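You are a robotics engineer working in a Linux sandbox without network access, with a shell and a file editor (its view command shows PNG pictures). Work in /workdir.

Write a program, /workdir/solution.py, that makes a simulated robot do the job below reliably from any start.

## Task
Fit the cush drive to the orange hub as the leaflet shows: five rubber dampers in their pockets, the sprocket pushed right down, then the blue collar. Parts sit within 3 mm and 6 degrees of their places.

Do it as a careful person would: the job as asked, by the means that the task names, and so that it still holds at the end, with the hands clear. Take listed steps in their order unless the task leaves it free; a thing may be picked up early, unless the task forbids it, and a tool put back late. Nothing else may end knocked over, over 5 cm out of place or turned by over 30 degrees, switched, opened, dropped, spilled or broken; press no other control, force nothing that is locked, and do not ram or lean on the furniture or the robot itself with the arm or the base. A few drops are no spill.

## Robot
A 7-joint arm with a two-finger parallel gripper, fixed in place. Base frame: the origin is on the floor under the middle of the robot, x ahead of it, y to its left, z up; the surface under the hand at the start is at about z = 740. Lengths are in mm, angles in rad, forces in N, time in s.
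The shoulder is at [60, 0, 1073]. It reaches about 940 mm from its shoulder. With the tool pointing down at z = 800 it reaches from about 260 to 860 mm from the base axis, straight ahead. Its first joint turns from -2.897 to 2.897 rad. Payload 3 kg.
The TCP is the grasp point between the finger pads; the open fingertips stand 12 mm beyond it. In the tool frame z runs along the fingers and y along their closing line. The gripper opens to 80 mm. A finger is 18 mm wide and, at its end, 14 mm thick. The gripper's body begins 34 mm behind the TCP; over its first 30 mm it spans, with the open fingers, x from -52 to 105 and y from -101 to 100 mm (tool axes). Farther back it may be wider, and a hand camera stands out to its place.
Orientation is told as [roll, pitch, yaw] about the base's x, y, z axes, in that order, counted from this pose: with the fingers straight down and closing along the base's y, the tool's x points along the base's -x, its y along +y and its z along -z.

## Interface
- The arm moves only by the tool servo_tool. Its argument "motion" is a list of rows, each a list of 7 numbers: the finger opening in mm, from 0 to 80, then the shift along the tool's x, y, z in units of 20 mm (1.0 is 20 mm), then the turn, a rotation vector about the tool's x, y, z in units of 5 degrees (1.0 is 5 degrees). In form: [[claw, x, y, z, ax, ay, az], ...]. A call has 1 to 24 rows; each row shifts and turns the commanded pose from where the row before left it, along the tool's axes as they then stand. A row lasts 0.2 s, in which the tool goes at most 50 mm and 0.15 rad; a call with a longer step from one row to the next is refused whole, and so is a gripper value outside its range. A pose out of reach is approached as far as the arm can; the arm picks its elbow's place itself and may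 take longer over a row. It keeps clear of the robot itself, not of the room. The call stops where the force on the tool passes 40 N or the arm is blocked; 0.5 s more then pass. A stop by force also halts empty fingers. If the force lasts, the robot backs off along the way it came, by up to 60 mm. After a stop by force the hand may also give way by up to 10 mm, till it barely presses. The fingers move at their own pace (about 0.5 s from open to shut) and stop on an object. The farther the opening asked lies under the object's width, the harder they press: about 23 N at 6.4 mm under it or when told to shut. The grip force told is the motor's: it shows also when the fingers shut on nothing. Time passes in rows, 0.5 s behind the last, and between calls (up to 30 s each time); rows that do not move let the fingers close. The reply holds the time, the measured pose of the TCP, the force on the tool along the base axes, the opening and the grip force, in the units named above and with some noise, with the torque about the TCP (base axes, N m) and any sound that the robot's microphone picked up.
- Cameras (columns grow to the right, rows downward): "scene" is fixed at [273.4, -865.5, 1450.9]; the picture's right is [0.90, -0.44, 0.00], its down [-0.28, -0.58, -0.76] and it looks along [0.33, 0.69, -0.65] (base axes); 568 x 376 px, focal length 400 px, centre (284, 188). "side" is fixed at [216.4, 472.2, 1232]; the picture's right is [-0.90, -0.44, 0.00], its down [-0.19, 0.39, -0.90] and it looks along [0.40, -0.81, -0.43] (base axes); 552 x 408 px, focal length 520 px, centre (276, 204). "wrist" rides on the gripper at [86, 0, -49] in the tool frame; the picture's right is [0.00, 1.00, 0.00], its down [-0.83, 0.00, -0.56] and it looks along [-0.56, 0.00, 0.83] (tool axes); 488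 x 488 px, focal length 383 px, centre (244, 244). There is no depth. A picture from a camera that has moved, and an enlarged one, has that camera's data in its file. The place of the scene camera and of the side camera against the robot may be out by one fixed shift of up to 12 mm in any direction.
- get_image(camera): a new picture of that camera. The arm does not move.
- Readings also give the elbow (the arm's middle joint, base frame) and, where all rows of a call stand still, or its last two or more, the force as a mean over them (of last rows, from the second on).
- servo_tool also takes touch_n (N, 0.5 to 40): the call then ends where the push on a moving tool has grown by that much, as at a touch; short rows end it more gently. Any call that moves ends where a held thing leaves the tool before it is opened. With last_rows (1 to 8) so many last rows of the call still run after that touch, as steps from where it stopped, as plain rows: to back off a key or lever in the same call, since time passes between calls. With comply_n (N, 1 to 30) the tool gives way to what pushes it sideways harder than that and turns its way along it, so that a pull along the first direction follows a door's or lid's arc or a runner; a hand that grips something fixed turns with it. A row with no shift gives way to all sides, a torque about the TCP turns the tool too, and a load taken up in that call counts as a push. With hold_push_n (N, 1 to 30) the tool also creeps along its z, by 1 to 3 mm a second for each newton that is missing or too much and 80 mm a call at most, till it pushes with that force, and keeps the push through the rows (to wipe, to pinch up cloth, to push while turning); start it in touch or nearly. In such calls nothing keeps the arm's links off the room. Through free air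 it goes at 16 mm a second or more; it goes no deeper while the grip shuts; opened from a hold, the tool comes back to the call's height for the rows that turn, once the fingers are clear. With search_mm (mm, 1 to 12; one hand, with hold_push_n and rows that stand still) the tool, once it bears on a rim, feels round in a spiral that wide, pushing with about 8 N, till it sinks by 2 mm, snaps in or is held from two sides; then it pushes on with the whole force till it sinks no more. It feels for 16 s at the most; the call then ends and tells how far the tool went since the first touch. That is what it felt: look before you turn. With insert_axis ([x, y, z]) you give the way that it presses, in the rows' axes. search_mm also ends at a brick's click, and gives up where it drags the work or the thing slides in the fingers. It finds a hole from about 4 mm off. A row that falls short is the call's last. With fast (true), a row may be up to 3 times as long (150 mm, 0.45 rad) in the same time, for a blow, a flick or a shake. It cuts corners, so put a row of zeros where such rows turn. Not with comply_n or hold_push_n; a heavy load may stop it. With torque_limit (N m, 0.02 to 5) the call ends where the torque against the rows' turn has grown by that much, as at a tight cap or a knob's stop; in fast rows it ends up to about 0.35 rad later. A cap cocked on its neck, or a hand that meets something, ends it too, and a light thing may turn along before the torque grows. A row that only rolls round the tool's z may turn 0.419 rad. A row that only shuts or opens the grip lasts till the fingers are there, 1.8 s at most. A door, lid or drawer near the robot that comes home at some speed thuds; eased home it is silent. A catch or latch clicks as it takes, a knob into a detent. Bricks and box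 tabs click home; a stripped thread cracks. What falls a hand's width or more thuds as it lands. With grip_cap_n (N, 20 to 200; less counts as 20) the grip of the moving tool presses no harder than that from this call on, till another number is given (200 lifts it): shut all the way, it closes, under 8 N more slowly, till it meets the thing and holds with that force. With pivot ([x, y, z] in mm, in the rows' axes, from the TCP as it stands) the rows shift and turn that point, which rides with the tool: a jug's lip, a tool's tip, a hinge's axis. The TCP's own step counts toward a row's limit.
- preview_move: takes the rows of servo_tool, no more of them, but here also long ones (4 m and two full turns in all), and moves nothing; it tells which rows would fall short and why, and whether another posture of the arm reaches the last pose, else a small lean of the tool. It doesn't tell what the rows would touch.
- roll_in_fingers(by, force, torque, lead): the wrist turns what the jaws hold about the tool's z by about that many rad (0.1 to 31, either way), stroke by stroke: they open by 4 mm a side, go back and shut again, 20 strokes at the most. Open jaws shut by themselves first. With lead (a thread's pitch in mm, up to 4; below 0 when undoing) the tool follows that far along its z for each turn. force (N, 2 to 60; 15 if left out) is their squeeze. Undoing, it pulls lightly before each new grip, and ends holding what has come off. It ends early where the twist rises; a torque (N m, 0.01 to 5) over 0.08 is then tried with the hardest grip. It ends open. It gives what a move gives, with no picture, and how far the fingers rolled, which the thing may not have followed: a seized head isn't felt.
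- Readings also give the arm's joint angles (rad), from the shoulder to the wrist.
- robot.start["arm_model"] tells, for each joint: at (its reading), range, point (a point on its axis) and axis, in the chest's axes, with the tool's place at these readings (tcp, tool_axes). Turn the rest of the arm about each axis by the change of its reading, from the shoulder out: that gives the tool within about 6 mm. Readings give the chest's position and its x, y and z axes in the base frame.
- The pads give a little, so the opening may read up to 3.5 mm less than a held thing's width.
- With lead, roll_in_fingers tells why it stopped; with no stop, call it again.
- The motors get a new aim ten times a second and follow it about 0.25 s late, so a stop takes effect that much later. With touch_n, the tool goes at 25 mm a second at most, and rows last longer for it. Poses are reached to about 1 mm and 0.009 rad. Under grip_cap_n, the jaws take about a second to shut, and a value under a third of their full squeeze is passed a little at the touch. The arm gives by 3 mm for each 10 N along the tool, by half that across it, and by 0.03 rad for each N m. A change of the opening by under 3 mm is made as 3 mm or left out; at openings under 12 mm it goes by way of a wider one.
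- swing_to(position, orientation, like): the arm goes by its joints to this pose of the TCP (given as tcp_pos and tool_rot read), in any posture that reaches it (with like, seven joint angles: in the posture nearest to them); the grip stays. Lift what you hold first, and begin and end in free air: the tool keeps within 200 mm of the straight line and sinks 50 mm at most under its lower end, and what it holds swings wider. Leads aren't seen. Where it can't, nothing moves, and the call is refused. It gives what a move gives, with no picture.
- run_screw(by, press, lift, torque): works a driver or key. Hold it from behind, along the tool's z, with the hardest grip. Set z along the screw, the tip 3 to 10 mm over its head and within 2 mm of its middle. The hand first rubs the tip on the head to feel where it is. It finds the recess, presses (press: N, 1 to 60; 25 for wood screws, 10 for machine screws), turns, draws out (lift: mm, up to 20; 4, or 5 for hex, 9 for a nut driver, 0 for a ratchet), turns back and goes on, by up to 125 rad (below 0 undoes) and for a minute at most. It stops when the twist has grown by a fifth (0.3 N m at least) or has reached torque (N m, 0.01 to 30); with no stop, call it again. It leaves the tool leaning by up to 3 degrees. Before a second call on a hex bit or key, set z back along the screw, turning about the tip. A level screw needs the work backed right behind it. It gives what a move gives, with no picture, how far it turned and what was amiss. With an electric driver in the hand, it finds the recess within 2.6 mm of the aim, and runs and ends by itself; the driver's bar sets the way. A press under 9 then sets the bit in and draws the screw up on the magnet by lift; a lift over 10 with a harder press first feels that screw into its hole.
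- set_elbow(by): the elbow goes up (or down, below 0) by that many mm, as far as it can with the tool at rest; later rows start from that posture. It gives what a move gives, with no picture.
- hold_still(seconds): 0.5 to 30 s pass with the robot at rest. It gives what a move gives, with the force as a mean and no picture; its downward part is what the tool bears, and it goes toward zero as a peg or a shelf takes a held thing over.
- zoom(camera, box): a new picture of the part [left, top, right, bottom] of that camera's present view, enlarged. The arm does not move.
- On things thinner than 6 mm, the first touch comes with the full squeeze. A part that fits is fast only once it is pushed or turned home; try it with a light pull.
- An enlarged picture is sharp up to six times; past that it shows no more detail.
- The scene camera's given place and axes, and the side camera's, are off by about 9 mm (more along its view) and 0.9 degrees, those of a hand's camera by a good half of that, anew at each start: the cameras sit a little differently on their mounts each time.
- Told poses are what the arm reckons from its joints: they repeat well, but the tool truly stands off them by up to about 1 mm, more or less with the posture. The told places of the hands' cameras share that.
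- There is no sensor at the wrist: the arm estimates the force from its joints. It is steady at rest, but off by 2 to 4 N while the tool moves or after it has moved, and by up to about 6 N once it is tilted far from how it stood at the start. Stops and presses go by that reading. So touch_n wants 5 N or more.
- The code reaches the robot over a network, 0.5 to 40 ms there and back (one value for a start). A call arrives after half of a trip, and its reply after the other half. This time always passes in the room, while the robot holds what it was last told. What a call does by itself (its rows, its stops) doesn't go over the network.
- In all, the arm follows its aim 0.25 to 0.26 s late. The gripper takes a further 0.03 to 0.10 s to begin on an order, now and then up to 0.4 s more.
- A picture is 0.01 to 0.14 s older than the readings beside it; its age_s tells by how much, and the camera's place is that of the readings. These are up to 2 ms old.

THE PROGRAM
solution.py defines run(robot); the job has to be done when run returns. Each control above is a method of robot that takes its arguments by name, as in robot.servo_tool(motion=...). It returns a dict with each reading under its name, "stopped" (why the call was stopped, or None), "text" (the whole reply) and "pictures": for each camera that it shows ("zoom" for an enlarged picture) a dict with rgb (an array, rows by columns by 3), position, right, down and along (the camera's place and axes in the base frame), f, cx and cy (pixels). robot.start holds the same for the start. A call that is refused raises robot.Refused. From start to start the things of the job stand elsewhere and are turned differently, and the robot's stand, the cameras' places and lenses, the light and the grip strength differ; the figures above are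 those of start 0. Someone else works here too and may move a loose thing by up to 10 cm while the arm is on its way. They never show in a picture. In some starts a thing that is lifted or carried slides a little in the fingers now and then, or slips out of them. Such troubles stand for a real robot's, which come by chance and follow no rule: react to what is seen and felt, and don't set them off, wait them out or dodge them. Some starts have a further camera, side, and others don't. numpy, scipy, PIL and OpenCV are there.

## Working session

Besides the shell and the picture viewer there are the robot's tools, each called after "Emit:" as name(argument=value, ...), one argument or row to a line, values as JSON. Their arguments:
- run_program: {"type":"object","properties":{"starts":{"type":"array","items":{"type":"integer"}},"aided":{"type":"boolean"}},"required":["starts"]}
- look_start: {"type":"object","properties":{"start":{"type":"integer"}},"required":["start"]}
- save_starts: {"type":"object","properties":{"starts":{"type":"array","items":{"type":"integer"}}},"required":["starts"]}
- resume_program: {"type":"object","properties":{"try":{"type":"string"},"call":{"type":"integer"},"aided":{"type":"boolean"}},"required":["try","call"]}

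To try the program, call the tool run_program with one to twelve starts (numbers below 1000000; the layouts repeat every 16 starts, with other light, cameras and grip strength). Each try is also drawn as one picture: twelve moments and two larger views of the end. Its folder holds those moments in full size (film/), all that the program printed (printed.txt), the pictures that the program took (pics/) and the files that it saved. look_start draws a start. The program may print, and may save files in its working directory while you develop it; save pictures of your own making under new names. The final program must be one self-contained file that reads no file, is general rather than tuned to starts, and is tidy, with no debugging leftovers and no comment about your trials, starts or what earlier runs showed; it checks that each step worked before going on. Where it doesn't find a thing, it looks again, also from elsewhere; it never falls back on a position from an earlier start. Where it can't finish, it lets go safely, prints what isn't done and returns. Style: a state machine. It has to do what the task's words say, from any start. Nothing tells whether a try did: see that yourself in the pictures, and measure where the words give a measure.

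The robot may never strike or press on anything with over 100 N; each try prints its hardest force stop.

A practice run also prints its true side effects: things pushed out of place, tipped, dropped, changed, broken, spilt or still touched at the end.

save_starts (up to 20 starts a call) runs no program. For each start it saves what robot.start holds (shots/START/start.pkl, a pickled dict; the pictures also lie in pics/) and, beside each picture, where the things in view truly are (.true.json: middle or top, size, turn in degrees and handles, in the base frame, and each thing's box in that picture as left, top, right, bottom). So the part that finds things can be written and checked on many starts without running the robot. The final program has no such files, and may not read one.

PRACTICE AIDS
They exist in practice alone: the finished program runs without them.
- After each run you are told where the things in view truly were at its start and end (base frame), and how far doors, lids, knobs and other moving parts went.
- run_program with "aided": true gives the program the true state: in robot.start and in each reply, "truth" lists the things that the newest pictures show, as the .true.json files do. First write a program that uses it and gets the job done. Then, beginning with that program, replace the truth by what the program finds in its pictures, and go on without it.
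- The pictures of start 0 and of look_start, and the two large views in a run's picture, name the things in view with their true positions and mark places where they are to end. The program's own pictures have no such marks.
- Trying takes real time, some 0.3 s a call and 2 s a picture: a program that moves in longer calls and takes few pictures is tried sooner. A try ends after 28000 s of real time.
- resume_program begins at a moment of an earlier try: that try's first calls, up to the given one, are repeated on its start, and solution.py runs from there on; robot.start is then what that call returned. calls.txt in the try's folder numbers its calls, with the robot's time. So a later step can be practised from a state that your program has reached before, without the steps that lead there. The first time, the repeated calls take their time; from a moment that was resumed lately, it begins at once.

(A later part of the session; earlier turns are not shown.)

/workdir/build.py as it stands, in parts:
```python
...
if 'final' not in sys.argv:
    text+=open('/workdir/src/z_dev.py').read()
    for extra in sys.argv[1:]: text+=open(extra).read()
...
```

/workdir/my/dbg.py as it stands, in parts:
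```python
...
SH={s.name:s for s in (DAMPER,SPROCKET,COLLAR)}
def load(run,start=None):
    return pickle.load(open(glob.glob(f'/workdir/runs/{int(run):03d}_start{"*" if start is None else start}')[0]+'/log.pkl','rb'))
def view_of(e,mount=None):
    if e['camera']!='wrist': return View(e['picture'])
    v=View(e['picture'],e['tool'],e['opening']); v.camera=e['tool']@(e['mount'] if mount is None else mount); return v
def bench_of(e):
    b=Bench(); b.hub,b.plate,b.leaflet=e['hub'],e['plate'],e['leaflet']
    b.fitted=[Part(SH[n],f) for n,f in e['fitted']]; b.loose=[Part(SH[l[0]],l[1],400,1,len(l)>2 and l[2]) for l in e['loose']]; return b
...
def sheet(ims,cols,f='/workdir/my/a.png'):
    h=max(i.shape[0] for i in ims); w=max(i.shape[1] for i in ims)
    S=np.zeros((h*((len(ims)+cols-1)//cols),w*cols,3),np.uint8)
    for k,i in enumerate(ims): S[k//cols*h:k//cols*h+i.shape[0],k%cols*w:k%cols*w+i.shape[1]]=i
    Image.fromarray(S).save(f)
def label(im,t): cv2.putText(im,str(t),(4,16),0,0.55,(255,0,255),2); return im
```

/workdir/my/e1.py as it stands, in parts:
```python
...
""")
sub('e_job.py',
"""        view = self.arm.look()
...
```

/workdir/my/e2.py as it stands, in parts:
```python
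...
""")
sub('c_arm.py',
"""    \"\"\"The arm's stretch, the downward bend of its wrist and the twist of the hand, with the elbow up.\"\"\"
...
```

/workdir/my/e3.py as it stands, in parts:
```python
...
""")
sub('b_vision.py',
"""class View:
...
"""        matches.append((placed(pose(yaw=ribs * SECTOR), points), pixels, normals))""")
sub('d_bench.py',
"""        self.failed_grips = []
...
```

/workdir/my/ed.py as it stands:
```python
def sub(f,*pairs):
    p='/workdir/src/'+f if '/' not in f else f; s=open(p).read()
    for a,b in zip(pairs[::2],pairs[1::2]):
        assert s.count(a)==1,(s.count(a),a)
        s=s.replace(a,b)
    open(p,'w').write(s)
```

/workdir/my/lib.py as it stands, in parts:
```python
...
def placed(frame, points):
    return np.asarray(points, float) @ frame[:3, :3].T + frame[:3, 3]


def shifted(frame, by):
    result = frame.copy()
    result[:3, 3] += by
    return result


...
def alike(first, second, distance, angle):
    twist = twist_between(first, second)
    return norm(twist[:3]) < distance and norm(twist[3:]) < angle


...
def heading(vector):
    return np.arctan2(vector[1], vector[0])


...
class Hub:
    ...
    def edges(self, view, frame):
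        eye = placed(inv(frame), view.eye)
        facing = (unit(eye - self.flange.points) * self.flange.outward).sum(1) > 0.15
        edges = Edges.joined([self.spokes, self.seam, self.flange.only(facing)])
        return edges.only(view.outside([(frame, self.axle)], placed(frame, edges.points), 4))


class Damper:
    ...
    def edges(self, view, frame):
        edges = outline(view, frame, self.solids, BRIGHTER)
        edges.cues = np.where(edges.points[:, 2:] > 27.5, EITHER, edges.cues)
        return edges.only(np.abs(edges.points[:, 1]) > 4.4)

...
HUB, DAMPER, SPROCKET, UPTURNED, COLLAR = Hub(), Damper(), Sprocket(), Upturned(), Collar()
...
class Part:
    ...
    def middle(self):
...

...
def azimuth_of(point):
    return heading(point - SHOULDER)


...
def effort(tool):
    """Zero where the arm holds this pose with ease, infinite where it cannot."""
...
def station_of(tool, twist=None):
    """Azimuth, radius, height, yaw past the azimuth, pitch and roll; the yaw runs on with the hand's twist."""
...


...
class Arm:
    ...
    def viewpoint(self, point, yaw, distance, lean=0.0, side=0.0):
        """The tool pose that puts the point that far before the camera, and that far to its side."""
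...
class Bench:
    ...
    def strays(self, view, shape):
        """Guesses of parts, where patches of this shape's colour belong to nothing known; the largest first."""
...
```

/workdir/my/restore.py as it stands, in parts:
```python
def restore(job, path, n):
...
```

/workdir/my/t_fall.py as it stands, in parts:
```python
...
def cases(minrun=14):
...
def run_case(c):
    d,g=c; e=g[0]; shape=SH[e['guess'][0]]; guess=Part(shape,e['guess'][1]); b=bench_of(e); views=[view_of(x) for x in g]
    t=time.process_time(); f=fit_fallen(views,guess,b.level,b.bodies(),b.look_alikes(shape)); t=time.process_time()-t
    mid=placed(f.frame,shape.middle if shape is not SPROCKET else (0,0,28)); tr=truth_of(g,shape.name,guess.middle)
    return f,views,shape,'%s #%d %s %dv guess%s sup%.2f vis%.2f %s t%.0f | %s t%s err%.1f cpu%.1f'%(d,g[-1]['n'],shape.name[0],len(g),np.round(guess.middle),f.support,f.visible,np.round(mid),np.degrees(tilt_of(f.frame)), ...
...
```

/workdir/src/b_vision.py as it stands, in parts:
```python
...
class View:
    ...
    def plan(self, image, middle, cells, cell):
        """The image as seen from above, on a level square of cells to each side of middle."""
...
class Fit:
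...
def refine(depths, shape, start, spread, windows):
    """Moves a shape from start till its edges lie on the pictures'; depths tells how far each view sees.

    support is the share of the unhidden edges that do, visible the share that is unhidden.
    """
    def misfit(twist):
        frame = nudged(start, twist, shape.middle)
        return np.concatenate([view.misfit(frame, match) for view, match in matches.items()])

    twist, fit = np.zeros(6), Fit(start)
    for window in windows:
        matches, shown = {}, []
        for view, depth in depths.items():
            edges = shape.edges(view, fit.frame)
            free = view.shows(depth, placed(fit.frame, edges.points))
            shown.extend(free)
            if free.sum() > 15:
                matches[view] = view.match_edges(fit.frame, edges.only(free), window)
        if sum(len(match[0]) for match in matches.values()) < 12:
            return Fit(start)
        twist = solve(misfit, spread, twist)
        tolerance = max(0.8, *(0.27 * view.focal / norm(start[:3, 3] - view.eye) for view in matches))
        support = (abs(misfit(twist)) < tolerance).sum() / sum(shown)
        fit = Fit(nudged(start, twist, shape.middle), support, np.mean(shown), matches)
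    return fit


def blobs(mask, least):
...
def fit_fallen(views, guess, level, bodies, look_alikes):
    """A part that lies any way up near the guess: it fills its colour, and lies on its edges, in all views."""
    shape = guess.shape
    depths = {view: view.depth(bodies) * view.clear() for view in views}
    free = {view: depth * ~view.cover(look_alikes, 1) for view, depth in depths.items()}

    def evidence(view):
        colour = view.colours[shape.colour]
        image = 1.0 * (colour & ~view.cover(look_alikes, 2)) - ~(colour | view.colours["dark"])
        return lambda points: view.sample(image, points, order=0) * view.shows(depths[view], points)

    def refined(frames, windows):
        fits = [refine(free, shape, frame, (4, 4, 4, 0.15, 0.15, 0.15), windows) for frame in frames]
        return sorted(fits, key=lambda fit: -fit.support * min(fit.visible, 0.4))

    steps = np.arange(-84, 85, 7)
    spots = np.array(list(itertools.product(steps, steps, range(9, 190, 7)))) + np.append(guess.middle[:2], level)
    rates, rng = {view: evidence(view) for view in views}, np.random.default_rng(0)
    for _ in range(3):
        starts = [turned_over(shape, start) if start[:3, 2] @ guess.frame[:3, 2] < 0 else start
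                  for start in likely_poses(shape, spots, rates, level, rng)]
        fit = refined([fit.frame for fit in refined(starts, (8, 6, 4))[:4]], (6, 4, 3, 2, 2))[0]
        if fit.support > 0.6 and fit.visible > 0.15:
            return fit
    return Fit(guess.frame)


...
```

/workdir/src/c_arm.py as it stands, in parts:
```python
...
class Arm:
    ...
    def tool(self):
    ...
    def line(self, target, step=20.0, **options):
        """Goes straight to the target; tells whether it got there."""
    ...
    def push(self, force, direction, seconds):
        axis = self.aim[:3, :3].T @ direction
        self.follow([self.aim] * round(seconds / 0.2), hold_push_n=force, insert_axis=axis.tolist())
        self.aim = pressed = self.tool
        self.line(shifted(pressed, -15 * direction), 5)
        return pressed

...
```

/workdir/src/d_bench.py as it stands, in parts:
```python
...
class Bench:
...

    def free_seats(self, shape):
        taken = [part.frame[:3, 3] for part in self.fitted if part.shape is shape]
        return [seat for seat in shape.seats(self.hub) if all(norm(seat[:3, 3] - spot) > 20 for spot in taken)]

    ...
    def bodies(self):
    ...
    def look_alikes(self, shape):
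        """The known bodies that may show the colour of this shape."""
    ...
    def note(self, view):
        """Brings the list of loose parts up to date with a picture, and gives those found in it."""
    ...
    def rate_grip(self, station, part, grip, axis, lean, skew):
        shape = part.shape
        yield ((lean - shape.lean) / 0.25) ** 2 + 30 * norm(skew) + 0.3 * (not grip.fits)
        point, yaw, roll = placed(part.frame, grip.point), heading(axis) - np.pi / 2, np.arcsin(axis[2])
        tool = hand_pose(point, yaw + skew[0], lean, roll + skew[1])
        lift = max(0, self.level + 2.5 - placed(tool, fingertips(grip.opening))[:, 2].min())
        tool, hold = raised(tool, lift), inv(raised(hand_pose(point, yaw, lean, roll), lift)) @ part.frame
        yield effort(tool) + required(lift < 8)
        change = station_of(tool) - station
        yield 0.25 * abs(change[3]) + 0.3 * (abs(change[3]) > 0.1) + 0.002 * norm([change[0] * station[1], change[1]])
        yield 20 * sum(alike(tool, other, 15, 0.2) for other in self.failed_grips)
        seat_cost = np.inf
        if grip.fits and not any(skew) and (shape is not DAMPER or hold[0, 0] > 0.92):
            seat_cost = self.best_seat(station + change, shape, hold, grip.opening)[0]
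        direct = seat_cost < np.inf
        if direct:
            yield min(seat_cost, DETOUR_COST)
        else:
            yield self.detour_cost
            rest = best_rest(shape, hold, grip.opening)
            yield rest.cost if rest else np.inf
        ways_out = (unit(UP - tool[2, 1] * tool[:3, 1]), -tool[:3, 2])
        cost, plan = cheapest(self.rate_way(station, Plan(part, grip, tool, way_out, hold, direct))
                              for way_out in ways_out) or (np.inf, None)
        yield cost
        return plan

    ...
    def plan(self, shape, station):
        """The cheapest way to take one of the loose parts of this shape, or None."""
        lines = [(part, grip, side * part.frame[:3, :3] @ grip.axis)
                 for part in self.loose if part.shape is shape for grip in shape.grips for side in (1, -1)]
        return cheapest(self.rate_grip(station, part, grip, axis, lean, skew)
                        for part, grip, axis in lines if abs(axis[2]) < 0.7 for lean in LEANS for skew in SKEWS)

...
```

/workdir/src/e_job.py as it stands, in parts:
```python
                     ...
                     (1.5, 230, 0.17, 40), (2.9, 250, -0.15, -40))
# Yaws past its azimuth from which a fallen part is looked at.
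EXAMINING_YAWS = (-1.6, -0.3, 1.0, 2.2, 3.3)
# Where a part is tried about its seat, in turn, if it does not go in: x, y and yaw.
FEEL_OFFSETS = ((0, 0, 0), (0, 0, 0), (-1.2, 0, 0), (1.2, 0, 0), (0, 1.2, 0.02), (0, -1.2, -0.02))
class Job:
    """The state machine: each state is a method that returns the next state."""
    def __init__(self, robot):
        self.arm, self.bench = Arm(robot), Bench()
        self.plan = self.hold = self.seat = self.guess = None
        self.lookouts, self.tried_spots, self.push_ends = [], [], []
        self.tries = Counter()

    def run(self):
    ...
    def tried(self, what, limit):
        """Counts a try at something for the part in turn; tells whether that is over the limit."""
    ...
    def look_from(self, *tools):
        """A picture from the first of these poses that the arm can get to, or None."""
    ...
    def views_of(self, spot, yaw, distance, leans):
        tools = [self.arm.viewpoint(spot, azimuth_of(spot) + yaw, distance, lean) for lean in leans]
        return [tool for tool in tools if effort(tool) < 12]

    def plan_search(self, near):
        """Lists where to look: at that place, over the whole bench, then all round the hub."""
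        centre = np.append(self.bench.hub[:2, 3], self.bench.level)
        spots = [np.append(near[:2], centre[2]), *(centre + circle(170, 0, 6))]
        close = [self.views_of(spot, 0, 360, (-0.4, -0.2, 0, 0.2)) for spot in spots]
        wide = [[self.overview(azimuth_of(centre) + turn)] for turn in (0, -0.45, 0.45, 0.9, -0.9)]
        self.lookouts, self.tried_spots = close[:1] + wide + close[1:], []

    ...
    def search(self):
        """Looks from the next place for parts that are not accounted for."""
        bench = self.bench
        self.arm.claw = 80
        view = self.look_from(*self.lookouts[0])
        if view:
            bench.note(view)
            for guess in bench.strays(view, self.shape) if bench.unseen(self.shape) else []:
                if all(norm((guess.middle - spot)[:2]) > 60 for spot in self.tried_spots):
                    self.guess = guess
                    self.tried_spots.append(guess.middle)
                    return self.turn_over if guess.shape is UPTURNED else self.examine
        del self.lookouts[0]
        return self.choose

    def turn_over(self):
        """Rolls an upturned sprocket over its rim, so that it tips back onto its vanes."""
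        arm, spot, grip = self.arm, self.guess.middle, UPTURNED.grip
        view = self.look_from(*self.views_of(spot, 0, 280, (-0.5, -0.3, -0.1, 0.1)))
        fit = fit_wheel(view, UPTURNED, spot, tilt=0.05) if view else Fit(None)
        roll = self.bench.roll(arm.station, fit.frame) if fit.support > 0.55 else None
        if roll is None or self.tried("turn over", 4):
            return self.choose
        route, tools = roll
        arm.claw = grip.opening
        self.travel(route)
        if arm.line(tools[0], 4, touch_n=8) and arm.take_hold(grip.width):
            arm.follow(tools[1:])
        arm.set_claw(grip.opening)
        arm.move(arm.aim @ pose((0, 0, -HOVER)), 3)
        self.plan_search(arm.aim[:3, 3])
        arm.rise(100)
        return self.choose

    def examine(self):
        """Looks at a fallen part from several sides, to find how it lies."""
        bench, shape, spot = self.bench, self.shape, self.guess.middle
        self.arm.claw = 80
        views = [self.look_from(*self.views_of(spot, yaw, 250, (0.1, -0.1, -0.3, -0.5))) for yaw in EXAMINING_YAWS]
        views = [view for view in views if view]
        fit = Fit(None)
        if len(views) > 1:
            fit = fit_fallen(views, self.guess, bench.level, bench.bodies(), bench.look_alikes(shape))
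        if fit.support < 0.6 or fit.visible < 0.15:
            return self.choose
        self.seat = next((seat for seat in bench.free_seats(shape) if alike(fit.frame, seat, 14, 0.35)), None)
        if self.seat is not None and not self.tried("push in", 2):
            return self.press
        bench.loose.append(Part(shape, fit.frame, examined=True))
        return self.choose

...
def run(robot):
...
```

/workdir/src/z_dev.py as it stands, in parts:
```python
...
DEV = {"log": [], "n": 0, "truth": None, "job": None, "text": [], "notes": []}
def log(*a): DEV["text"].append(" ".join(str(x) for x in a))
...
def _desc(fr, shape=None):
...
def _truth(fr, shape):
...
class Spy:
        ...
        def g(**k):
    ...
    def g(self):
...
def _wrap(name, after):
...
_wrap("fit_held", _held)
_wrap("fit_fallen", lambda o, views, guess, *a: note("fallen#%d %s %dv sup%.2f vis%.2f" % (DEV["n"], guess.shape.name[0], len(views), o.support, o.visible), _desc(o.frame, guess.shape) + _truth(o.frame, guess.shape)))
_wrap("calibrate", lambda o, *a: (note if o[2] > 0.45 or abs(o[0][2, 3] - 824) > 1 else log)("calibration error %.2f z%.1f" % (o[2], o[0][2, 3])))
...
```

```bash
cd /workdir/my; cat > p.py <<'E'
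from ed import sub
sub('b_vision.py',
"""    steps = np.arange(-84, 85, 7)
    spots = np.array(list(itertools.product(steps, steps, range(9, 190, 7)))) + np.append(guess.middle[:2], level)
""","",
"""    for _ in range(3):
        starts = [turned""",
"""    for reach in (42, 63, 91):
        steps = np.arange(-reach, reach + 1, 7)
        spots = np.array(list(itertools.product(steps, steps, range(9, 190, 7)))) + np.append(guess.middle[:2], level)
        starts = [turned""",
"""            return fit
    return Fit(guess.frame)
""","""            return fit.frame
    return None
""",
'''"""A part that lies any way up near the guess: it fills its colour, and lies on its edges, in all views."""''',
'''"""The pose of a part that lies any way up near the guess, or None: in all views it is on its colour and edges."""''')
sub('e_job.py',
"""        views = [self.look_from(*self.views_of(spot, yaw, 250, (0.1, -0.1, -0.3, -0.5))) for yaw in EXAMINING_YAWS]
        views = [view for view in views if view]
        fit = Fit(None)
        if len(views) > 1:
            fit = fit_fallen(views, self.guess, bench.level, bench.bodies(), bench.look_alikes(shape))
        if fit.support < 0.6 or fit.visible < 0.15:
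            return self.choose
        self.seat = next((seat for seat in bench.free_seats(shape) if alike(fit.frame, seat, 14, 0.35)), None)
        if self.seat is not None and not self.tried("push in", 2):
            return self.press
        bench.loose.append(Part(shape, fit.frame, examined=True))
""",
"""        views = [self.look_from(*self.views_of(spot, yaw, 250, (0.1, -0.1, -0.3, -0.5))) for yaw in EXAMINING_YAWS]
        views = [view for view in views if view]
        frame = fit_fallen(views, self.guess, bench.level, bench.bodies(), bench.look_alikes(shape)) if views else None
        if frame is None:
            return self.choose
        self.seat = next((seat for seat in bench.free_seats(shape) if alike(frame, seat, 14, 0.35)), None)
        if self.seat is not None and not self.tried("push in", 2):
            return self.press
        bench.loose.append(Part(shape, frame, examined=True))
""",
"""        tools = [self.arm.viewpoint(spot, azimuth_of(spot) + yaw, distance, lean) for lean in leans]
        return [tool for tool in tools if effort(tool) < 12]
""",
"""        \"\"\"Poses to look at a spot from; the later ones, less turned and farther off, are for spots far out.\"\"\"
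        choices = itertools.product((1, 0.7, 0.4), (0, 80), leans)
        tools = [self.arm.viewpoint(spot, azimuth_of(spot) + share * yaw, distance + more, lean)
                 for share, more, lean in choices]
        return [tool for tool in tools if effort(tool) < 12]
""")
sub('d_bench.py',
'''        """The cheapest way to take one of the loose parts of this shape, or None."""
        lines = [(part, grip, side * part.frame[:3, :3] @ grip.axis)
                 for part in self.loose if part.shape is shape for grip in shape.grips for side in (1, -1)]
''',
'''        """The cheapest way to take one of the parts whose turn it is, or None."""
        lines = [(part, grip, side * part.frame[:3, :3] @ grip.axis)
                 for part in self.due(shape) for grip in shape.grips for side in (1, -1)]
''',
'''    def free_seats(self, shape):''',
'''    def due(self, shape):
        """The loose parts of this shape; if some lie on the hub, only those."""
        parts = [part for part in self.loose if part.shape is shape]
        return [part for part in parts if part.middle[2] > self.hub[2, 3] - HUB.pocket_depth] or parts

    def free_seats(self, shape):''')
sub('z_dev.py',
'''_wrap("fit_fallen", lambda o, views, guess, *a: note("fallen#%d %s %dv sup%.2f vis%.2f" % (DEV["n"], guess.shape.name[0], len(views), o.support, o.visible), _desc(o.frame, guess.shape) + _truth(o.frame, guess.shape)))''',
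'''_wrap("fit_fallen", lambda o, views, guess, *a: note("fallen#%d %s %dv" % (DEV["n"], guess.shape.name[0], len(views)), "none at %s" % guess.middle.round() if o is None else _desc(o, guess.shape) + _truth(o, guess.shape)))''')
sub('/workdir/my/t_fall.py',"t=time.process_time()-t\n","t=time.process_time()-t; f=Fit(guess.frame) if f is None else Fit(f,1,1)\n")
E
python3 p.py; cd ..; python3 build.py; cd my; cat > t1.py <<'E'
from t_fall import *
C=cases(13)
for yaw in EXAMINING_YAWS:
    class R: start=dict(tcp_pos=[450,0,1100],tool_rot=[0,0,0])
    j=Job(R())
    for r in (330,870,950):
        t=j.views_of(np.array([60+r,0,754.]),yaw,250,(0.1,-0.1,-0.3,-0.5))
        print(yaw,r,len(t),t and np.round(station_of(t[0]),2))
res={}
for k in (2,22,28,33,42,6):
    f,views,shape,s=run_case(C[k]); print(s)
    b=bench_of(C[k][1][0]); b.loose.append(Part(shape,f.frame,examined=True)); res[k]=f.frame
    t=time.process_time(); p=b.plan(shape,station_of(views[-1].tool))
    print('   plan',p and (shape.grips.index(p.grip),p.direct,np.round(station_of(p.tool),2),np.round(p.way_out,2)),'cpu %.1f'%(time.process_time()-t))
pickle.dump(res,open('res.pkl','wb'))
E
OMP_NUM_THREADS=1 python3 t1.py
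```

```text
1908 lines
-1.6 330 9 [  0.35 354.97 966.76  -1.95  -0.1    0.  ]
-1.6 870 1 [  0.09 775.95 966.76  -0.73  -0.1    0.  ]
-1.6 950 0 []
-0.3 330 12 [  0.01 324.65 920.79  -0.31   0.3    0.  ]
-0.3 870 6 [  0.03 803.29 905.44  -0.33  -0.1    0.  ]
-0.3 950 0 []
1.0 330 11 [  0.07 345.72 918.58   0.93   0.5    0.  ]
1.0 870 3 [ -0.1  781.01 966.76   0.8   -0.1    0.  ]
1.0 950 0 []
2.2 330 8 [ -0.15 375.56 905.44   2.35  -0.1    0.  ]
2.2 870 1 [ -0.12 798.1  966.76   1.    -0.1   -0.  ]
2.2 950 0 []
3.3 330 8 [  0.03 399.39 905.44   3.27  -0.1    0.  ]
3.3 870 3 [ -0.01 842.71 918.58   3.31   0.5    0.  ]
3.3 950 0 []
014_start1 #65 d 5v guess[579. 254. 753.] sup1.00 vis1.00 [579. 254. 753.] t0 | [579.0, 254.0, 754.0] t0 err0.7 cpu11.6
   plan (0, np.True_, array([  0.47, 578.85, 768.25,  -1.66,  -0.35,  -0.  ]), array([0., 0., 1.])) cpu 0.6
017_start16 #281 s 5v guess[ 562. -367.  774.] sup1.00 vis1.00 [ 564. -372.  792.] t37 | [564.0, -372.0, 792.0] t36 err0.3 cpu7.0
   plan (9, np.True_, array([ -0.65, 638.94, 813.92,   0.55,   0.  ,   0.6 ]), array([-0.05, -0.56,  0.82])) cpu 1.2
017_start17 #476 s 5v guess[541. 164. 859.] sup1.00 vis1.00 [573. 136. 889.] t55 | [573.0, 136.0, 888.0] t55 err0.9 cpu7.6
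   plan (9, False, array([  0.24, 511.95, 905.82,   3.56,   0.09,  -0.  ]), array([-0.07, -0.05,  1.  ])) cpu 1.9
017_start19 #308 s 5v guess[ 471. -199.  775.] sup1.00 vis1.00 [ 463. -197.  795.] t45 | [463.0, -197.0, 795.0] t45 err0.6 cpu16.6
   plan (9, np.True_, array([ -0.46, 431.08, 815.47,   3.25,  -0.09,  -0.  ]), array([-0., -0.,  1.])) cpu 0.1
017_start21 #101 d 5v guess[560. 395. 838.] sup1.00 vis1.00 [571. 392. 832.] t33 | [570.0, 393.0, 832.0] t33 err1.9 cpu16.0
   plan (0, False, array([  0.65, 642.91, 849.21,  -0.75,  -0.09,  -0.  ]), array([0., 0., 1.])) cpu 2.9
014_start2 #196 d 5v guess[567. 452. 838.] sup1.00 vis1.00 [591. 453. 841.] t36 | [590.0, 453.0, 841.0] t144 err0.8 cpu16.1
   plan (4, False, array([  0.72, 697.29, 842.39,  -1.76,  -0.35,  -0.03]), array([0.02, 0.01, 1.  ])) cpu 17.8
```

```bash
cd /workdir/my; cat > p.py <<'E'
from ed import sub
sub('e_job.py',"self.views_of(spot, yaw, 250, (0.1, -0.1, -0.3, -0.5))","self.views_of(spot, yaw, 250, EXAMINING_LEANS)",
"""# Yaws past its azimuth from which a fallen part is looked at.
EXAMINING_YAWS = (-1.6, -0.3, 1.0, 2.2, 3.3)
""",
"""# Yaws past its azimuth from which a fallen part is looked at, and the leans tried at each.
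EXAMINING_YAWS = (-1.6, -0.3, 1.0, 2.2, 3.3)
EXAMINING_LEANS = (0.1, -0.1, -0.3, -0.5, 0.3, 0.5)
""")
sub('c_arm.py',"self.line(shifted(pressed, -15 * direction), 5)","self.line(shifted(pressed, -15 * direction), 10)")
E
python3 p.py
cat > go.py <<'E'

def _auto(job):
    import glob, re
    t = job.arm.robot.start["t"]
    if t < 1: return Job.run(job)
    for f in sorted(glob.glob("/workdir/runs/*/log.txt")):
        for state, n, tt, j3, j7 in re.findall(r"\[(\w+)\] #(\d+) t(\d+) j3=(\S+) j5=\S+ j6=\S+ j7=(\S+)", open(f).read()):
            ja = job.arm.robot.start["joint angles"]
            if abs(int(tt) - t) < 2.5 and abs(float(j3) - ja[2]) < 0.012 and abs(float(j7) - ja[6]) < 0.012 and int(n) > 0:
                log("resumed from", f, n, state)
                restore(job, f[:-8], int(n)); job.plan_search(job.arm.tool[:3, 3]); job.find_hub = getattr(job, state if state == "after_drop" else "choose")
                return job.run()
    print("no match", t)
DEV["main"] = _auto
E
cd ..; python3 build.py my/restore.py my/go.py; grep "^\[after_drop" runs/017_start{16,17,19,20,21}/log.txt
```

```text
1940 lines
runs/017_start16/log.txt:[after_drop] #67 t93 j3=-0.39 j5=0.25 j6=0.62 j7=0.67 o0.0
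runs/017_start16/log.txt:[after_drop] #139 t198 j3=-0.27 j5=0.13 j6=0.61 j7=-0.47 o0.0
runs/017_start16/log.txt:[after_drop] #216 t313 j3=-0.57 j5=0.29 j6=0.64 j7=0.93 o0.0
runs/017_start16/log.txt:[after_drop] #261 t377 j3=-0.50 j5=0.34 j6=0.96 j7=1.11 o0.0
runs/017_start17/log.txt:[after_drop] #66 t94 j3=-0.14 j5=0.05 j6=0.58 j7=-0.27 o0.0
runs/017_start17/log.txt:[after_drop] #146 t224 j3=0.76 j5=-0.17 j6=0.71 j7=-1.59 o0.0
runs/017_start17/log.txt:[after_drop] #202 t307 j3=0.38 j5=-0.66 j6=0.64 j7=-1.11 o17.9
runs/017_start17/log.txt:[after_drop] #239 t372 j3=-0.01 j5=0.13 j6=0.72 j7=-1.95 o0.0
runs/017_start17/log.txt:[after_drop] #379 t612 j3=-0.47 j5=0.28 j6=0.47 j7=0.03 o0.0
runs/017_start17/log.txt:[after_drop] #422 t664 j3=-0.85 j5=0.22 j6=1.06 j7=-0.50 o0.0
runs/017_start19/log.txt:[after_drop] #102 t141 j3=-0.71 j5=0.14 j6=0.45 j7=-0.08 o0.0
runs/017_start19/log.txt:[after_drop] #148 t223 j3=-0.43 j5=0.14 j6=0.24 j7=1.07 o20.1
runs/017_start19/log.txt:[after_drop] #287 t429 j3=-0.62 j5=-0.03 j6=0.94 j7=-0.86 o0.0
runs/017_start20/log.txt:[after_drop] #39 t58 j3=0.18 j5=-0.04 j6=1.04 j7=-2.92 o0.0
runs/017_start20/log.txt:[after_drop] #251 t394 j3=-0.79 j5=0.35 j6=0.84 j7=1.74 o0.0
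runs/017_start21/log.txt:[after_drop] #38 t54 j3=0.15 j5=0.01 j6=1.06 j7=-2.73 o0.0
runs/017_start21/log.txt:[after_drop] #81 t119 j3=0.25 j5=-0.09 j6=0.98 j7=-2.60 o0.0
runs/017_start21/log.txt:[after_drop] #327 t546 j3=0.31 j5=-0.11 j6=0.91 j7=-2.23 o0.0
```

Emit:
resume_program(
  try="017_start16",
  call=261,
  aided=true,
)

```text
start 16: the program ran to its end; ended at 489 s after 77 calls; force stops 0; side effects: none; picture: runs/018_start16/film.png
truly, at the start (base frame, mm): rubber damper middle [515.0, -94.0, 754.0], turned -168.0 degrees; rubber damper middle [616.0, -54.0, 754.0], turned 144.0 degrees; rubber damper middle [562.0, 58.0, 754.0], turned 48.0 degrees; rubber damper middle [664.0, 41.0, 754.0], turned 25.0 degrees; rubber damper middle [733.0, -80.0, 754.0], turned 129.0 degrees; sprocket flange middle [567.0, -418.0, 768.0], turned -165.0 degrees; axle collar middle [577.0, -563.0, 749.0], turned -63.0 degrees
truly, at the end (base frame, mm): rubber damper middle [627.0, -223.0, 818.0], turned 37.0 degrees; rubber damper middle [544.0, -250.0, 818.0], turned -180.0 degrees; rubber damper middle [576.0, -206.0, 818.0], turned 108.0 degrees; rubber damper middle [628.0, -277.0, 818.0], turned -36.0 degrees; rubber damper middle [576.0, -293.0, 818.0], turned -108.0 degrees; sprocket flange middle [590.0, -250.0, 837.0], turned -90.0 degrees; axle collar middle [590.0, -250.0, 874.0], turned -33.0 degrees; leaflet middle [938.0, -316.0, 873.0], turned -92.0 degrees
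The cush drive is fitted.
after_drop@None#0 sprocket z958 hub83; fallen#20 s 5v [ 563.9 -371.8  791.8] y-148.9 t36.7 | true [564.0, -372.0, 792.0] y-163.0 t36
{'search': 1, 'examine': 1} real 43
```

Emit:
resume_program(
  try="017_start17",
  call=422,
  aided=true,
)

```text
start 17: the program ran to its end; ended at 934 s after 172 calls; force stops 0; side effects: none; picture: runs/019_start17/film.png
truly, at the start (base frame, mm): rubber damper middle [465.0, 305.0, 754.0], turned -150.0 degrees; rubber damper middle [658.0, 268.0, 754.0], turned 1.0 degrees; rubber damper middle [556.0, 402.0, 754.0], turned 123.0 degrees; rubber damper middle [797.0, 445.0, 754.0], turned 39.0 degrees; rubber damper middle [761.0, 226.0, 754.0], turned 59.0 degrees; sprocket flange middle [448.0, 59.0, 768.0], turned 137.0 degrees; axle collar middle [657.0, -238.0, 749.0], turned -155.0 degrees
truly, at the end (base frame, mm): rubber damper middle [576.0, 106.0, 818.0], turned -108.0 degrees; rubber damper middle [627.0, 177.0, 818.0], turned 36.0 degrees; rubber damper middle [576.0, 194.0, 818.0], turned 109.0 degrees; rubber damper middle [544.0, 150.0, 818.0], turned 179.0 degrees; rubber damper middle [627.0, 123.0, 818.0], turned -36.0 degrees; sprocket flange middle [590.0, 150.0, 837.0], turned -18.0 degrees; axle collar middle [590.0, 150.0, 874.0], turned -125.0 degrees; leaflet middle [922.0, 95.0, 873.0], turned -91.0 degrees
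The cush drive is fitted.
after_drop@None#0 sprocket z959 hub1; fallen#54 s 5v [573.  136.2 888.7] y-13.8 t55.0 | true [573.0, 136.0, 888.0] y128.0 t55; after_drop@grasp#62 sprocket z945 hub46; fallen#98 s 5v [570.9 135.  888.8] y-63.8 t53.2 | true [571.0, 135.0, 888.0] y127.0 t53; held#108 s sup0.00 d0mm 0deg; held#112 s sup0.00 d0mm 0deg
{'search': 15, 'examine': 2, 'set_aside': 1, 'turn_over': 2} real 135
```

Emit:
resume_program(
  try="017_start19",
  call=287,
  aided=true,
)

```text
start 19: the program ran to its end; ended at 583 s after 97 calls; force stops 0; side effects: none; picture: runs/020_start19/film.png
truly, at the start (base frame, mm): rubber damper middle [497.0, -75.0, 754.0], turned 108.0 degrees; rubber damper middle [717.0, -144.0, 754.0], turned -165.0 degrees; rubber damper middle [519.0, 44.0, 754.0], turned 125.0 degrees; rubber damper middle [618.0, 95.0, 754.0], turned 14.0 degrees; rubber damper middle [710.0, 5.0, 754.0], turned 167.0 degrees; sprocket flange middle [440.0, -264.0, 768.0], turned -119.0 degrees; axle collar middle [662.0, -335.0, 749.0], turned -118.0 degrees
truly, at the end (base frame, mm): rubber damper middle [576.0, -244.0, 818.0], turned -108.0 degrees; rubber damper middle [544.0, -200.0, 818.0], turned -180.0 degrees; rubber damper middle [627.0, -173.0, 818.0], turned 36.0 degrees; rubber damper middle [627.0, -227.0, 818.0], turned -36.0 degrees; rubber damper middle [575.0, -156.0, 818.0], turned 108.0 degrees; sprocket flange middle [590.0, -200.0, 837.0], turned -162.0 degrees; axle collar middle [590.0, -200.0, 874.0], turned -118.0 degrees; leaflet middle [926.0, -142.0, 873.0], turned -74.0 degrees
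The cush drive is fitted.
after_drop@None#0 sprocket z958 hub56; fallen#21 s 5v [ 462.6 -196.6  795.3] y25.8 t45.4 | true [463.0, -197.0, 795.0] y-83.0 t45; held#31 s sup0.00 d0mm 0deg; held#34 s sup0.00 d0mm 0deg; carry->aside#34 sprocket; held#38 s sup0.00 d0mm 0deg
{'search': 1, 'examine': 1, 'set_aside': 1} real 75
```

Emit:
resume_program(
  try="017_start20",
  call=251,
  aided=true,
)

```text
start 20: the program ran to its end; ended at 739 s after 199 calls; force stops 1, the hardest at 40 N; side effects: none; picture: runs/021_start20/film.png
truly, at the start (base frame, mm): rubber damper middle [461.0, -99.0, 754.0], turned 88.0 degrees; rubber damper middle [692.0, -189.0, 754.0], turned 179.0 degrees; rubber damper middle [441.0, 34.0, 754.0], turned -45.0 degrees; rubber damper middle [541.0, 16.0, 754.0], turned 1.0 degrees; rubber damper middle [639.0, 36.0, 754.0], turned 103.0 degrees; sprocket flange middle [592.0, -389.0, 768.0], turned 113.0 degrees; axle collar middle [545.0, -550.0, 749.0], turned 95.0 degrees
truly, at the end (base frame, mm): rubber damper middle [544.0, -200.0, 818.0], turned -179.0 degrees; rubber damper middle [627.0, -173.0, 818.0], turned 36.0 degrees; rubber damper middle [627.0, -227.0, 818.0], turned -36.0 degrees; rubber damper middle [575.0, -244.0, 818.0], turned -108.0 degrees; rubber damper middle [575.0, -156.0, 818.0], turned 108.0 degrees; sprocket flange middle [590.0, -201.0, 837.0], turned 126.0 degrees; axle collar middle [590.0, -200.0, 874.0], turned 137.0 degrees; leaflet middle [902.0, -176.0, 873.0], turned -94.0 degrees
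The cush drive is fitted.
after_drop@None#0 damper z915 hub85; fallen#20 d 5v none at [ 619. -172.  838.]; fallen#57 d 5v [900.8 221.5 758.7] y-161.6 t90.2 | true [901.0, 221.0, 759.0] y54.0 t90; held#67 d sup1.00 d4mm 15deg; fallen#90 d 5v [623.2 137.7 758.7] y113.6 t89.7 | true [624.0, 138.0, 759.0] y102.0 t90
{'search': 7, 'examine': 3, 'set_aside': 2} real 188
```

Emit:
resume_program(
  try="017_start21",
  call=81,
  aided=true,
)

```text
start 21: the program ran to its end; ended at 585 s after 292 calls; force stops 0; side effects: none; picture: runs/022_start21/film.png
truly, at the start (base frame, mm): rubber damper middle [399.0, 239.0, 754.0], turned -148.0 degrees; rubber damper middle [408.0, 461.0, 754.0], turned -123.0 degrees; rubber damper middle [324.0, 434.0, 754.0], turned 48.0 degrees; rubber damper middle [279.0, 571.0, 754.0], turned -97.0 degrees; rubber damper middle [573.0, 532.0, 754.0], turned 68.0 degrees; sprocket flange middle [684.0, 307.0, 768.0], turned 59.0 degrees; axle collar middle [583.0, 137.0, 749.0], turned 123.0 degrees
truly, at the end (base frame, mm): rubber damper middle [482.0, 403.0, 818.0], turned 154.0 degrees; rubber damper middle [491.0, 349.0, 818.0], turned -135.0 degrees; rubber damper middle [531.0, 428.0, 818.0], turned 81.0 degrees; rubber damper middle [544.0, 341.0, 818.0], turned -63.0 degrees; rubber damper middle [568.0, 389.0, 818.0], turned 9.0 degrees; sprocket flange middle [523.0, 382.0, 837.0], turned 27.0 degrees; axle collar middle [523.0, 382.0, 874.0], turned 138.0 degrees; leaflet middle [757.0, 637.0, 873.0], turned -37.0 degrees
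The cush drive is fitted.
after_drop@None#0 damper z933 hub54; fallen#20 d 5v [571.3 391.7 832. ] y-12.3 t32.9 | true [570.0, 393.0, 832.0] y-12.0 t33; held#31 d sup0.70 d3mm 10deg; held#34 d sup0.82 d1mm 5deg; held#164 d sup0.81 d28mm 180deg; carry->aside#164 damper; fallen#187 d 5v [273.1 539.7 759.2] y151.0 t90.3 | true [272.0, 540.0, 759.0] y-22.0 t90
{'search': 1, 'examine': 2, 'set_aside': 5} real 239
```

```bash
cd /workdir; cut -c1-200 runs/019_start17/log.txt | head -50; cat > my/t1.py <<'E'
from dbg import *
L=load(19,17); ims=[]
for e in [e for e in L if e['state'] in('search','turn_over')][:12]:
    v=view_of(e); b=bench_of(e); im=e['picture']['rgb'].copy()
    print(e['n'],e['state'],[(g.shape is UPTURNED,g.middle.round()) for g in b.strays(v,SPROCKET)])
    ims.append(label(cv2.resize(im,(300,300),interpolation=cv2.INTER_AREA),e['n']))
sheet(ims,4)
E
cd my; python3 t1.py
```

```text
resumed from /workdir/runs/017_start17/log.txt 422 after_drop
[after_drop] #0 t664 j3=-0.85 j5=0.22 j6=1.06 j7=-0.50 o0.0
!! after_drop@None#0 sprocket z959 hub1
[search] #2 t666 j3=-0.92 j5=0.14 j6=1.19 j7=-0.45 o80.0
[turn_over] #6 t670 j3=-0.81 j5=0.24 j6=1.47 j7=-0.19 o80.0
[search] #10 t674 j3=-0.35 j5=0.16 j6=1.56 j7=-0.11 o80.0
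[search] #13 t676 j3=-0.36 j5=0.09 j6=1.44 j7=-0.07 o80.0
[search] #16 t679 j3=-0.30 j5=-0.13 j6=1.21 j7=0.12 o80.0
[search] #20 t683 j3=-0.28 j5=-0.13 j6=1.21 j7=0.11 o80.0
[search] #23 t686 j3=0.13 j5=0.05 j6=1.20 j7=-0.04 o80.0
[search] #26 t689 j3=0.33 j5=0.15 j6=1.20 j7=-0.13 o80.0
[search] #30 t696 j3=-0.26 j5=-0.12 j6=1.21 j7=0.11 o80.0
[search] #33 t702 j3=0.09 j5=-0.04 j6=1.32 j7=0.03 o80.0
[search] #36 t705 j3=0.17 j5=-0.10 j6=1.73 j7=0.05 o80.0
[examine] #39 t708 j3=0.25 j5=-0.05 j6=1.41 j7=0.04 o80.0
!! fallen#54 s 5v [573.  136.2 888.7] y-13.8 t55.0 | true [573.0, 136.0, 888.0] y128.0 t55
   plan sprocket [573.  136.2 888.7] y-13.8 t55.0 sup0.00 grip 7 aside r512 yaw3.56 lean-5 roll0 eff0.4 cpu3.4
[approach] #54 t728 j3=-0.09 j5=0.00 j6=1.06 j7=-3.28 o80.0
   plan sprocket [573.  136.2 888.7] y-13.8 t55.0 | true [573.0, 136.0, 888.0] y128.0 t55 sup0.00 grip 7 aside r512 yaw3.56 lean-5 roll0 eff0.4 cpu3.0
[grasp] #57 t746 j3=-0.13 j5=0.05 j6=0.70 j7=-3.60 o62.0
      #60 t753 9rows {'touch_n': 8} -> [557.2, 124.2, 906.3] F[-1.3, -0.8, -1.7] o62.0 g0  
      #62 t756 4rows {} -> [553.9, 121.5, 944.7] F[0.5, -0.6, -1.8] o0.0 g18 stopped in row 4: the held thing left the tool; the commanded pose is now the measured one 
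[after_drop] #62 t756 j3=-0.12 j5=0.07 j6=0.62 j7=-3.62 o0.0
!! after_drop@grasp#62 sprocket z945 hub46
[search] #64 t758 j3=-0.11 j5=0.04 j6=0.78 j7=-3.59 o79.6
[turn_over] #68 t765 j3=0.02 j5=-0.00 j6=1.38 j7=0.00 o79.6
[search] #71 t768 j3=0.02 j5=-0.01 j6=1.60 j7=0.01 o79.6
[search] #74 t770 j3=0.03 j5=-0.00 j6=1.39 j7=0.01 o79.6
[search] #77 t773 j3=0.04 j5=0.02 j6=1.20 j7=-0.02 o79.6
[search] #80 t776 j3=-0.15 j5=-0.07 j6=1.20 j7=0.05 o79.6
[examine] #83 t780 j3=0.22 j5=0.10 j6=1.20 j7=-0.08 o79.6
!! fallen#98 s 5v [570.9 135.  888.8] y-63.8 t53.2 | true [571.0, 135.0, 888.0] y127.0 t53
   plan sprocket [570.9 135.  888.8] y-63.8 t53.2 sup0.00 grip 1 aside r510 yaw3.55 lean-0 roll-0 eff0.1 cpu3.6
[approach] #98 t799 j3=0.13 j5=-0.05 j6=1.07 j7=-3.25 o79.6
   plan sprocket [570.9 135.  888.8] y-63.8 t53.2 | true [571.0, 135.0, 888.0] y127.0 t53 sup0.00 grip 1 aside r510 yaw3.55 lean-0 roll-0 eff0.1 cpu3.1
[grasp] #101 t821 j3=0.11 j5=-0.01 j6=0.81 j7=-3.54 o61.6
      #104 t828 9rows {'touch_n': 8} -> [555.2, 123.3, 905.5] F[-0.4, -0.8, -1.8] o61.6 g0  
   held sup0.00 vis0.00 [570.8 135.7 928.8] y-63.6 t53.3 | true [571.0, 136.0, 928.0] y127.0 t53 d [ 0. -0.  0. -0.  0. -0.]
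!! held#108 s sup0.00 d0mm 0deg
[set_aside] #108 t832 j3=0.11 j5=-0.01 j6=0.74 j7=-3.54 o49.9
   held sup0.00 vis0.00 [472.5 406.6 798.6] y-157.4 t0.2 | true [470.0, 410.0, 798.0] y41.0 t9 d [ 0. -0.  0.  0. -0.  0.]
!! held#112 s sup0.00 d0mm 0deg
      #113 t844 9rows {'touch_n': 6} -> [474.2, 405.3, 795.5] F[-1.8, -2.2, -3.5] o49.9 g24 touch 
   plan sprocket [472.7 406.8 768.5] y-157.4 t0.0 sup0.00 grip 1 direct r580 yaw1.50 lean-5 roll0 eff0.0 cpu1.7
[approach] #115 t846 j3=0.25 j5=0.93 j6=1.05 j7=-2.41 o61.6
   plan sprocket [471.9 407.9 768.1] y58.7 t0.1 | true [472.0, 408.0, 768.0] y41.0 t0 sup0.91 grip 9 direct r580 yaw1.50 lean-5 roll-0 eff0.0 cpu1.7
[grasp] #118 t852 j3=-0.15 j5=-0.04 j6=0.65 j7=-1.44 o61.6
      #121 t858 9rows {'touch_n': 8} -> [472.4, 408.0, 795.3] F[-0.5, -1.8, 0.8] o61.6 g0  
   held sup0.96 vis0.84 [471.5 407.4 809.1] y58.9 t0.5 | true [471.0, 407.0, 809.0] y41.0 t1 d [ 0.3 -0.2 -0.1 -0.   0.  -0.2]
[carry] #125 t862 j3=-0.15 j5=-0.03 j6=0.59 j7=-1.45 o49.9
6 search [(True, array([609., 140., 773.])), (False, array([597., 148., 859.]))]
10 turn_over [(False, array([588., 155., 859.]))]
13 search [(True, array([606., 136., 773.])), (False, array([598., 148., 859.]))]
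16 search [(True, array([647., 140., 773.])), (False, array([655., 162., 775.]))]
20 search [(False, array([593., 106., 859.]))]
23 search [(False, array([556., 166., 859.]))]
26 search []
30 search []
33 search [(False, array([602., 130., 859.]))]
36 search []
39 search [(False, array([541., 163., 859.]))]
68 search [(True, array([628., 143., 773.])), (False, array([648., 164., 775.]))]
```

View /workdir/my/a.png

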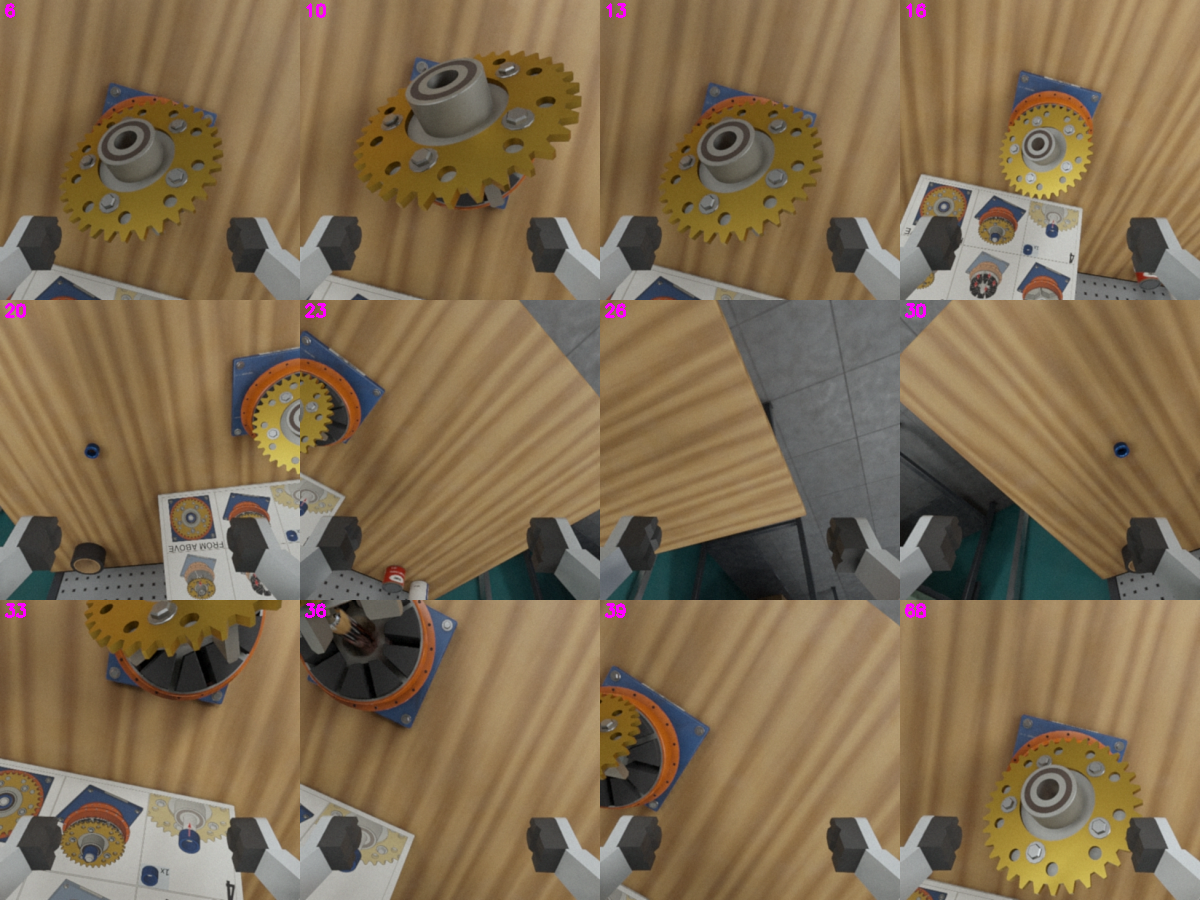

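```bash
cd /workdir/my; cat > p.py <<'E'
from ed import sub
sub('e_job.py',
"""                if all(norm((guess.middle - spot)[:2]) > 60 for spot in self.tried_spots):
                    self.guess = guess
                    self.tried_spots.append(guess.middle)
""",
"""                if all(old.shape is not guess.shape or norm((guess.middle - old.middle)[:2]) > 60
                       for old in self.old_guesses):
                    self.guess = guess
                    self.old_guesses.append(guess)
""",
"self.lookouts, self.tried_spots, self.push_ends","self.lookouts, self.old_guesses, self.push_ends",
"self.lookouts, self.tried_spots = close","self.lookouts, self.old_guesses = close",
"self.views_of(spot, 0, 280, (-0.5","self.views_of(spot, 0, 320, (-0.5",
"""        self.arm.claw = 80
        views = [self.look_from(*self.views_of(spot, yaw, 250, EXAMINING_LEANS)) for yaw in EXAMINING_YAWS]
""",
"""        self.arm.claw, distance = 80, 330 if shape is SPROCKET else 250
        views = [self.look_from(*self.views_of(spot, yaw, distance, EXAMINING_LEANS)) for yaw in EXAMINING_YAWS]
""")
sub('d_bench.py',
"""        shape = part.shape
        yield ((lean - shape.lean) / 0.25) ** 2 + 30 * norm(skew) + 0.3 * (not grip.fits)
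        point, yaw, roll = placed(part.frame, grip.point), heading(axis) - np.pi / 2, np.arcsin(axis[2])
""",
"""        shape, upright = part.shape, part.frame[:3, 2]
        own_lean = np.arctan2(heading_of_lean, 1)
        point, yaw, roll = placed(part.frame, grip.point), heading(axis) - np.pi / 2, np.arcsin(axis[2])
""".replace("""        own_lean = np.arctan2(heading_of_lean, 1)
""","""        own_lean = np.arctan2(upright[1] * axis[0] - upright[0] * axis[1], upright[2]) if upright[2] > 0.45 else 0
        yield ((lean - own_lean - shape.lean) / 0.25) ** 2 + 30 * norm(skew) + 0.3 * (not grip.fits)
"""))
E
python3 p.py; cd ..; python3 build.py; cd my; cat > t1.py <<'E'
from t_fall import *
C=cases(13); res=pickle.load(open('res.pkl','rb'))
for k,fr in res.items():
    e=C[k][1][0]; shape=SH[e['guess'][0]]
    b=bench_of(e); b.loose.append(Part(shape,fr,examined=True))
    t=time.process_time(); p=b.plan(shape,station_of(C[k][1][-1]['tool']))
    print(k,shape.name,'plan',p and (shape.grips.index(p.grip),p.direct,np.round(station_of(p.tool),2),np.round(p.way_out,2),'off axis %.0f'%np.degrees(np.arccos(-p.hold[2,2]))),'cpu %.1f'%(time.process_time()-t))
E
OMP_NUM_THREADS=1 python3 t1.py
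```

```text
1911 lines
2 damper plan (0, np.True_, array([  0.47, 578.85, 768.25,  -1.66,  -0.35,  -0.  ]), array([0., 0., 1.]), 'off axis 20') cpu 1.5
22 sprocket plan (7, np.True_, array([ -0.65, 639.45, 813.88,   3.24,  -0.49,  -0.41]), array([ 0.16, -0.56,  0.81]), 'off axis 1') cpu 3.2
28 sprocket plan (7, False, array([  0.24, 511.45, 905.37,  -0.1 ,  -0.23,   0.52]), array([ 0.13, -0.46,  0.88]), 'off axis 34') cpu 1.5
33 sprocket plan (7, np.True_, array([ -0.46, 430.37, 815.2 ,  -0.36,   0.  ,   0.43]), array([-0.31, -0.29,  0.91]), 'off axis 39') cpu 0.6
42 damper plan (0, False, array([  0.65, 643.3 , 849.21,   2.4 ,  -0.09,   0.  ]), array([0., 0., 1.]), 'off axis 36') cpu 3.0
6 damper plan (4, False, array([  0.72, 697.34, 842.29,   1.38,   0.44,   0.03]), array([0.02, 0.01, 1.  ]), 'off axis 11') cpu 11.9
```

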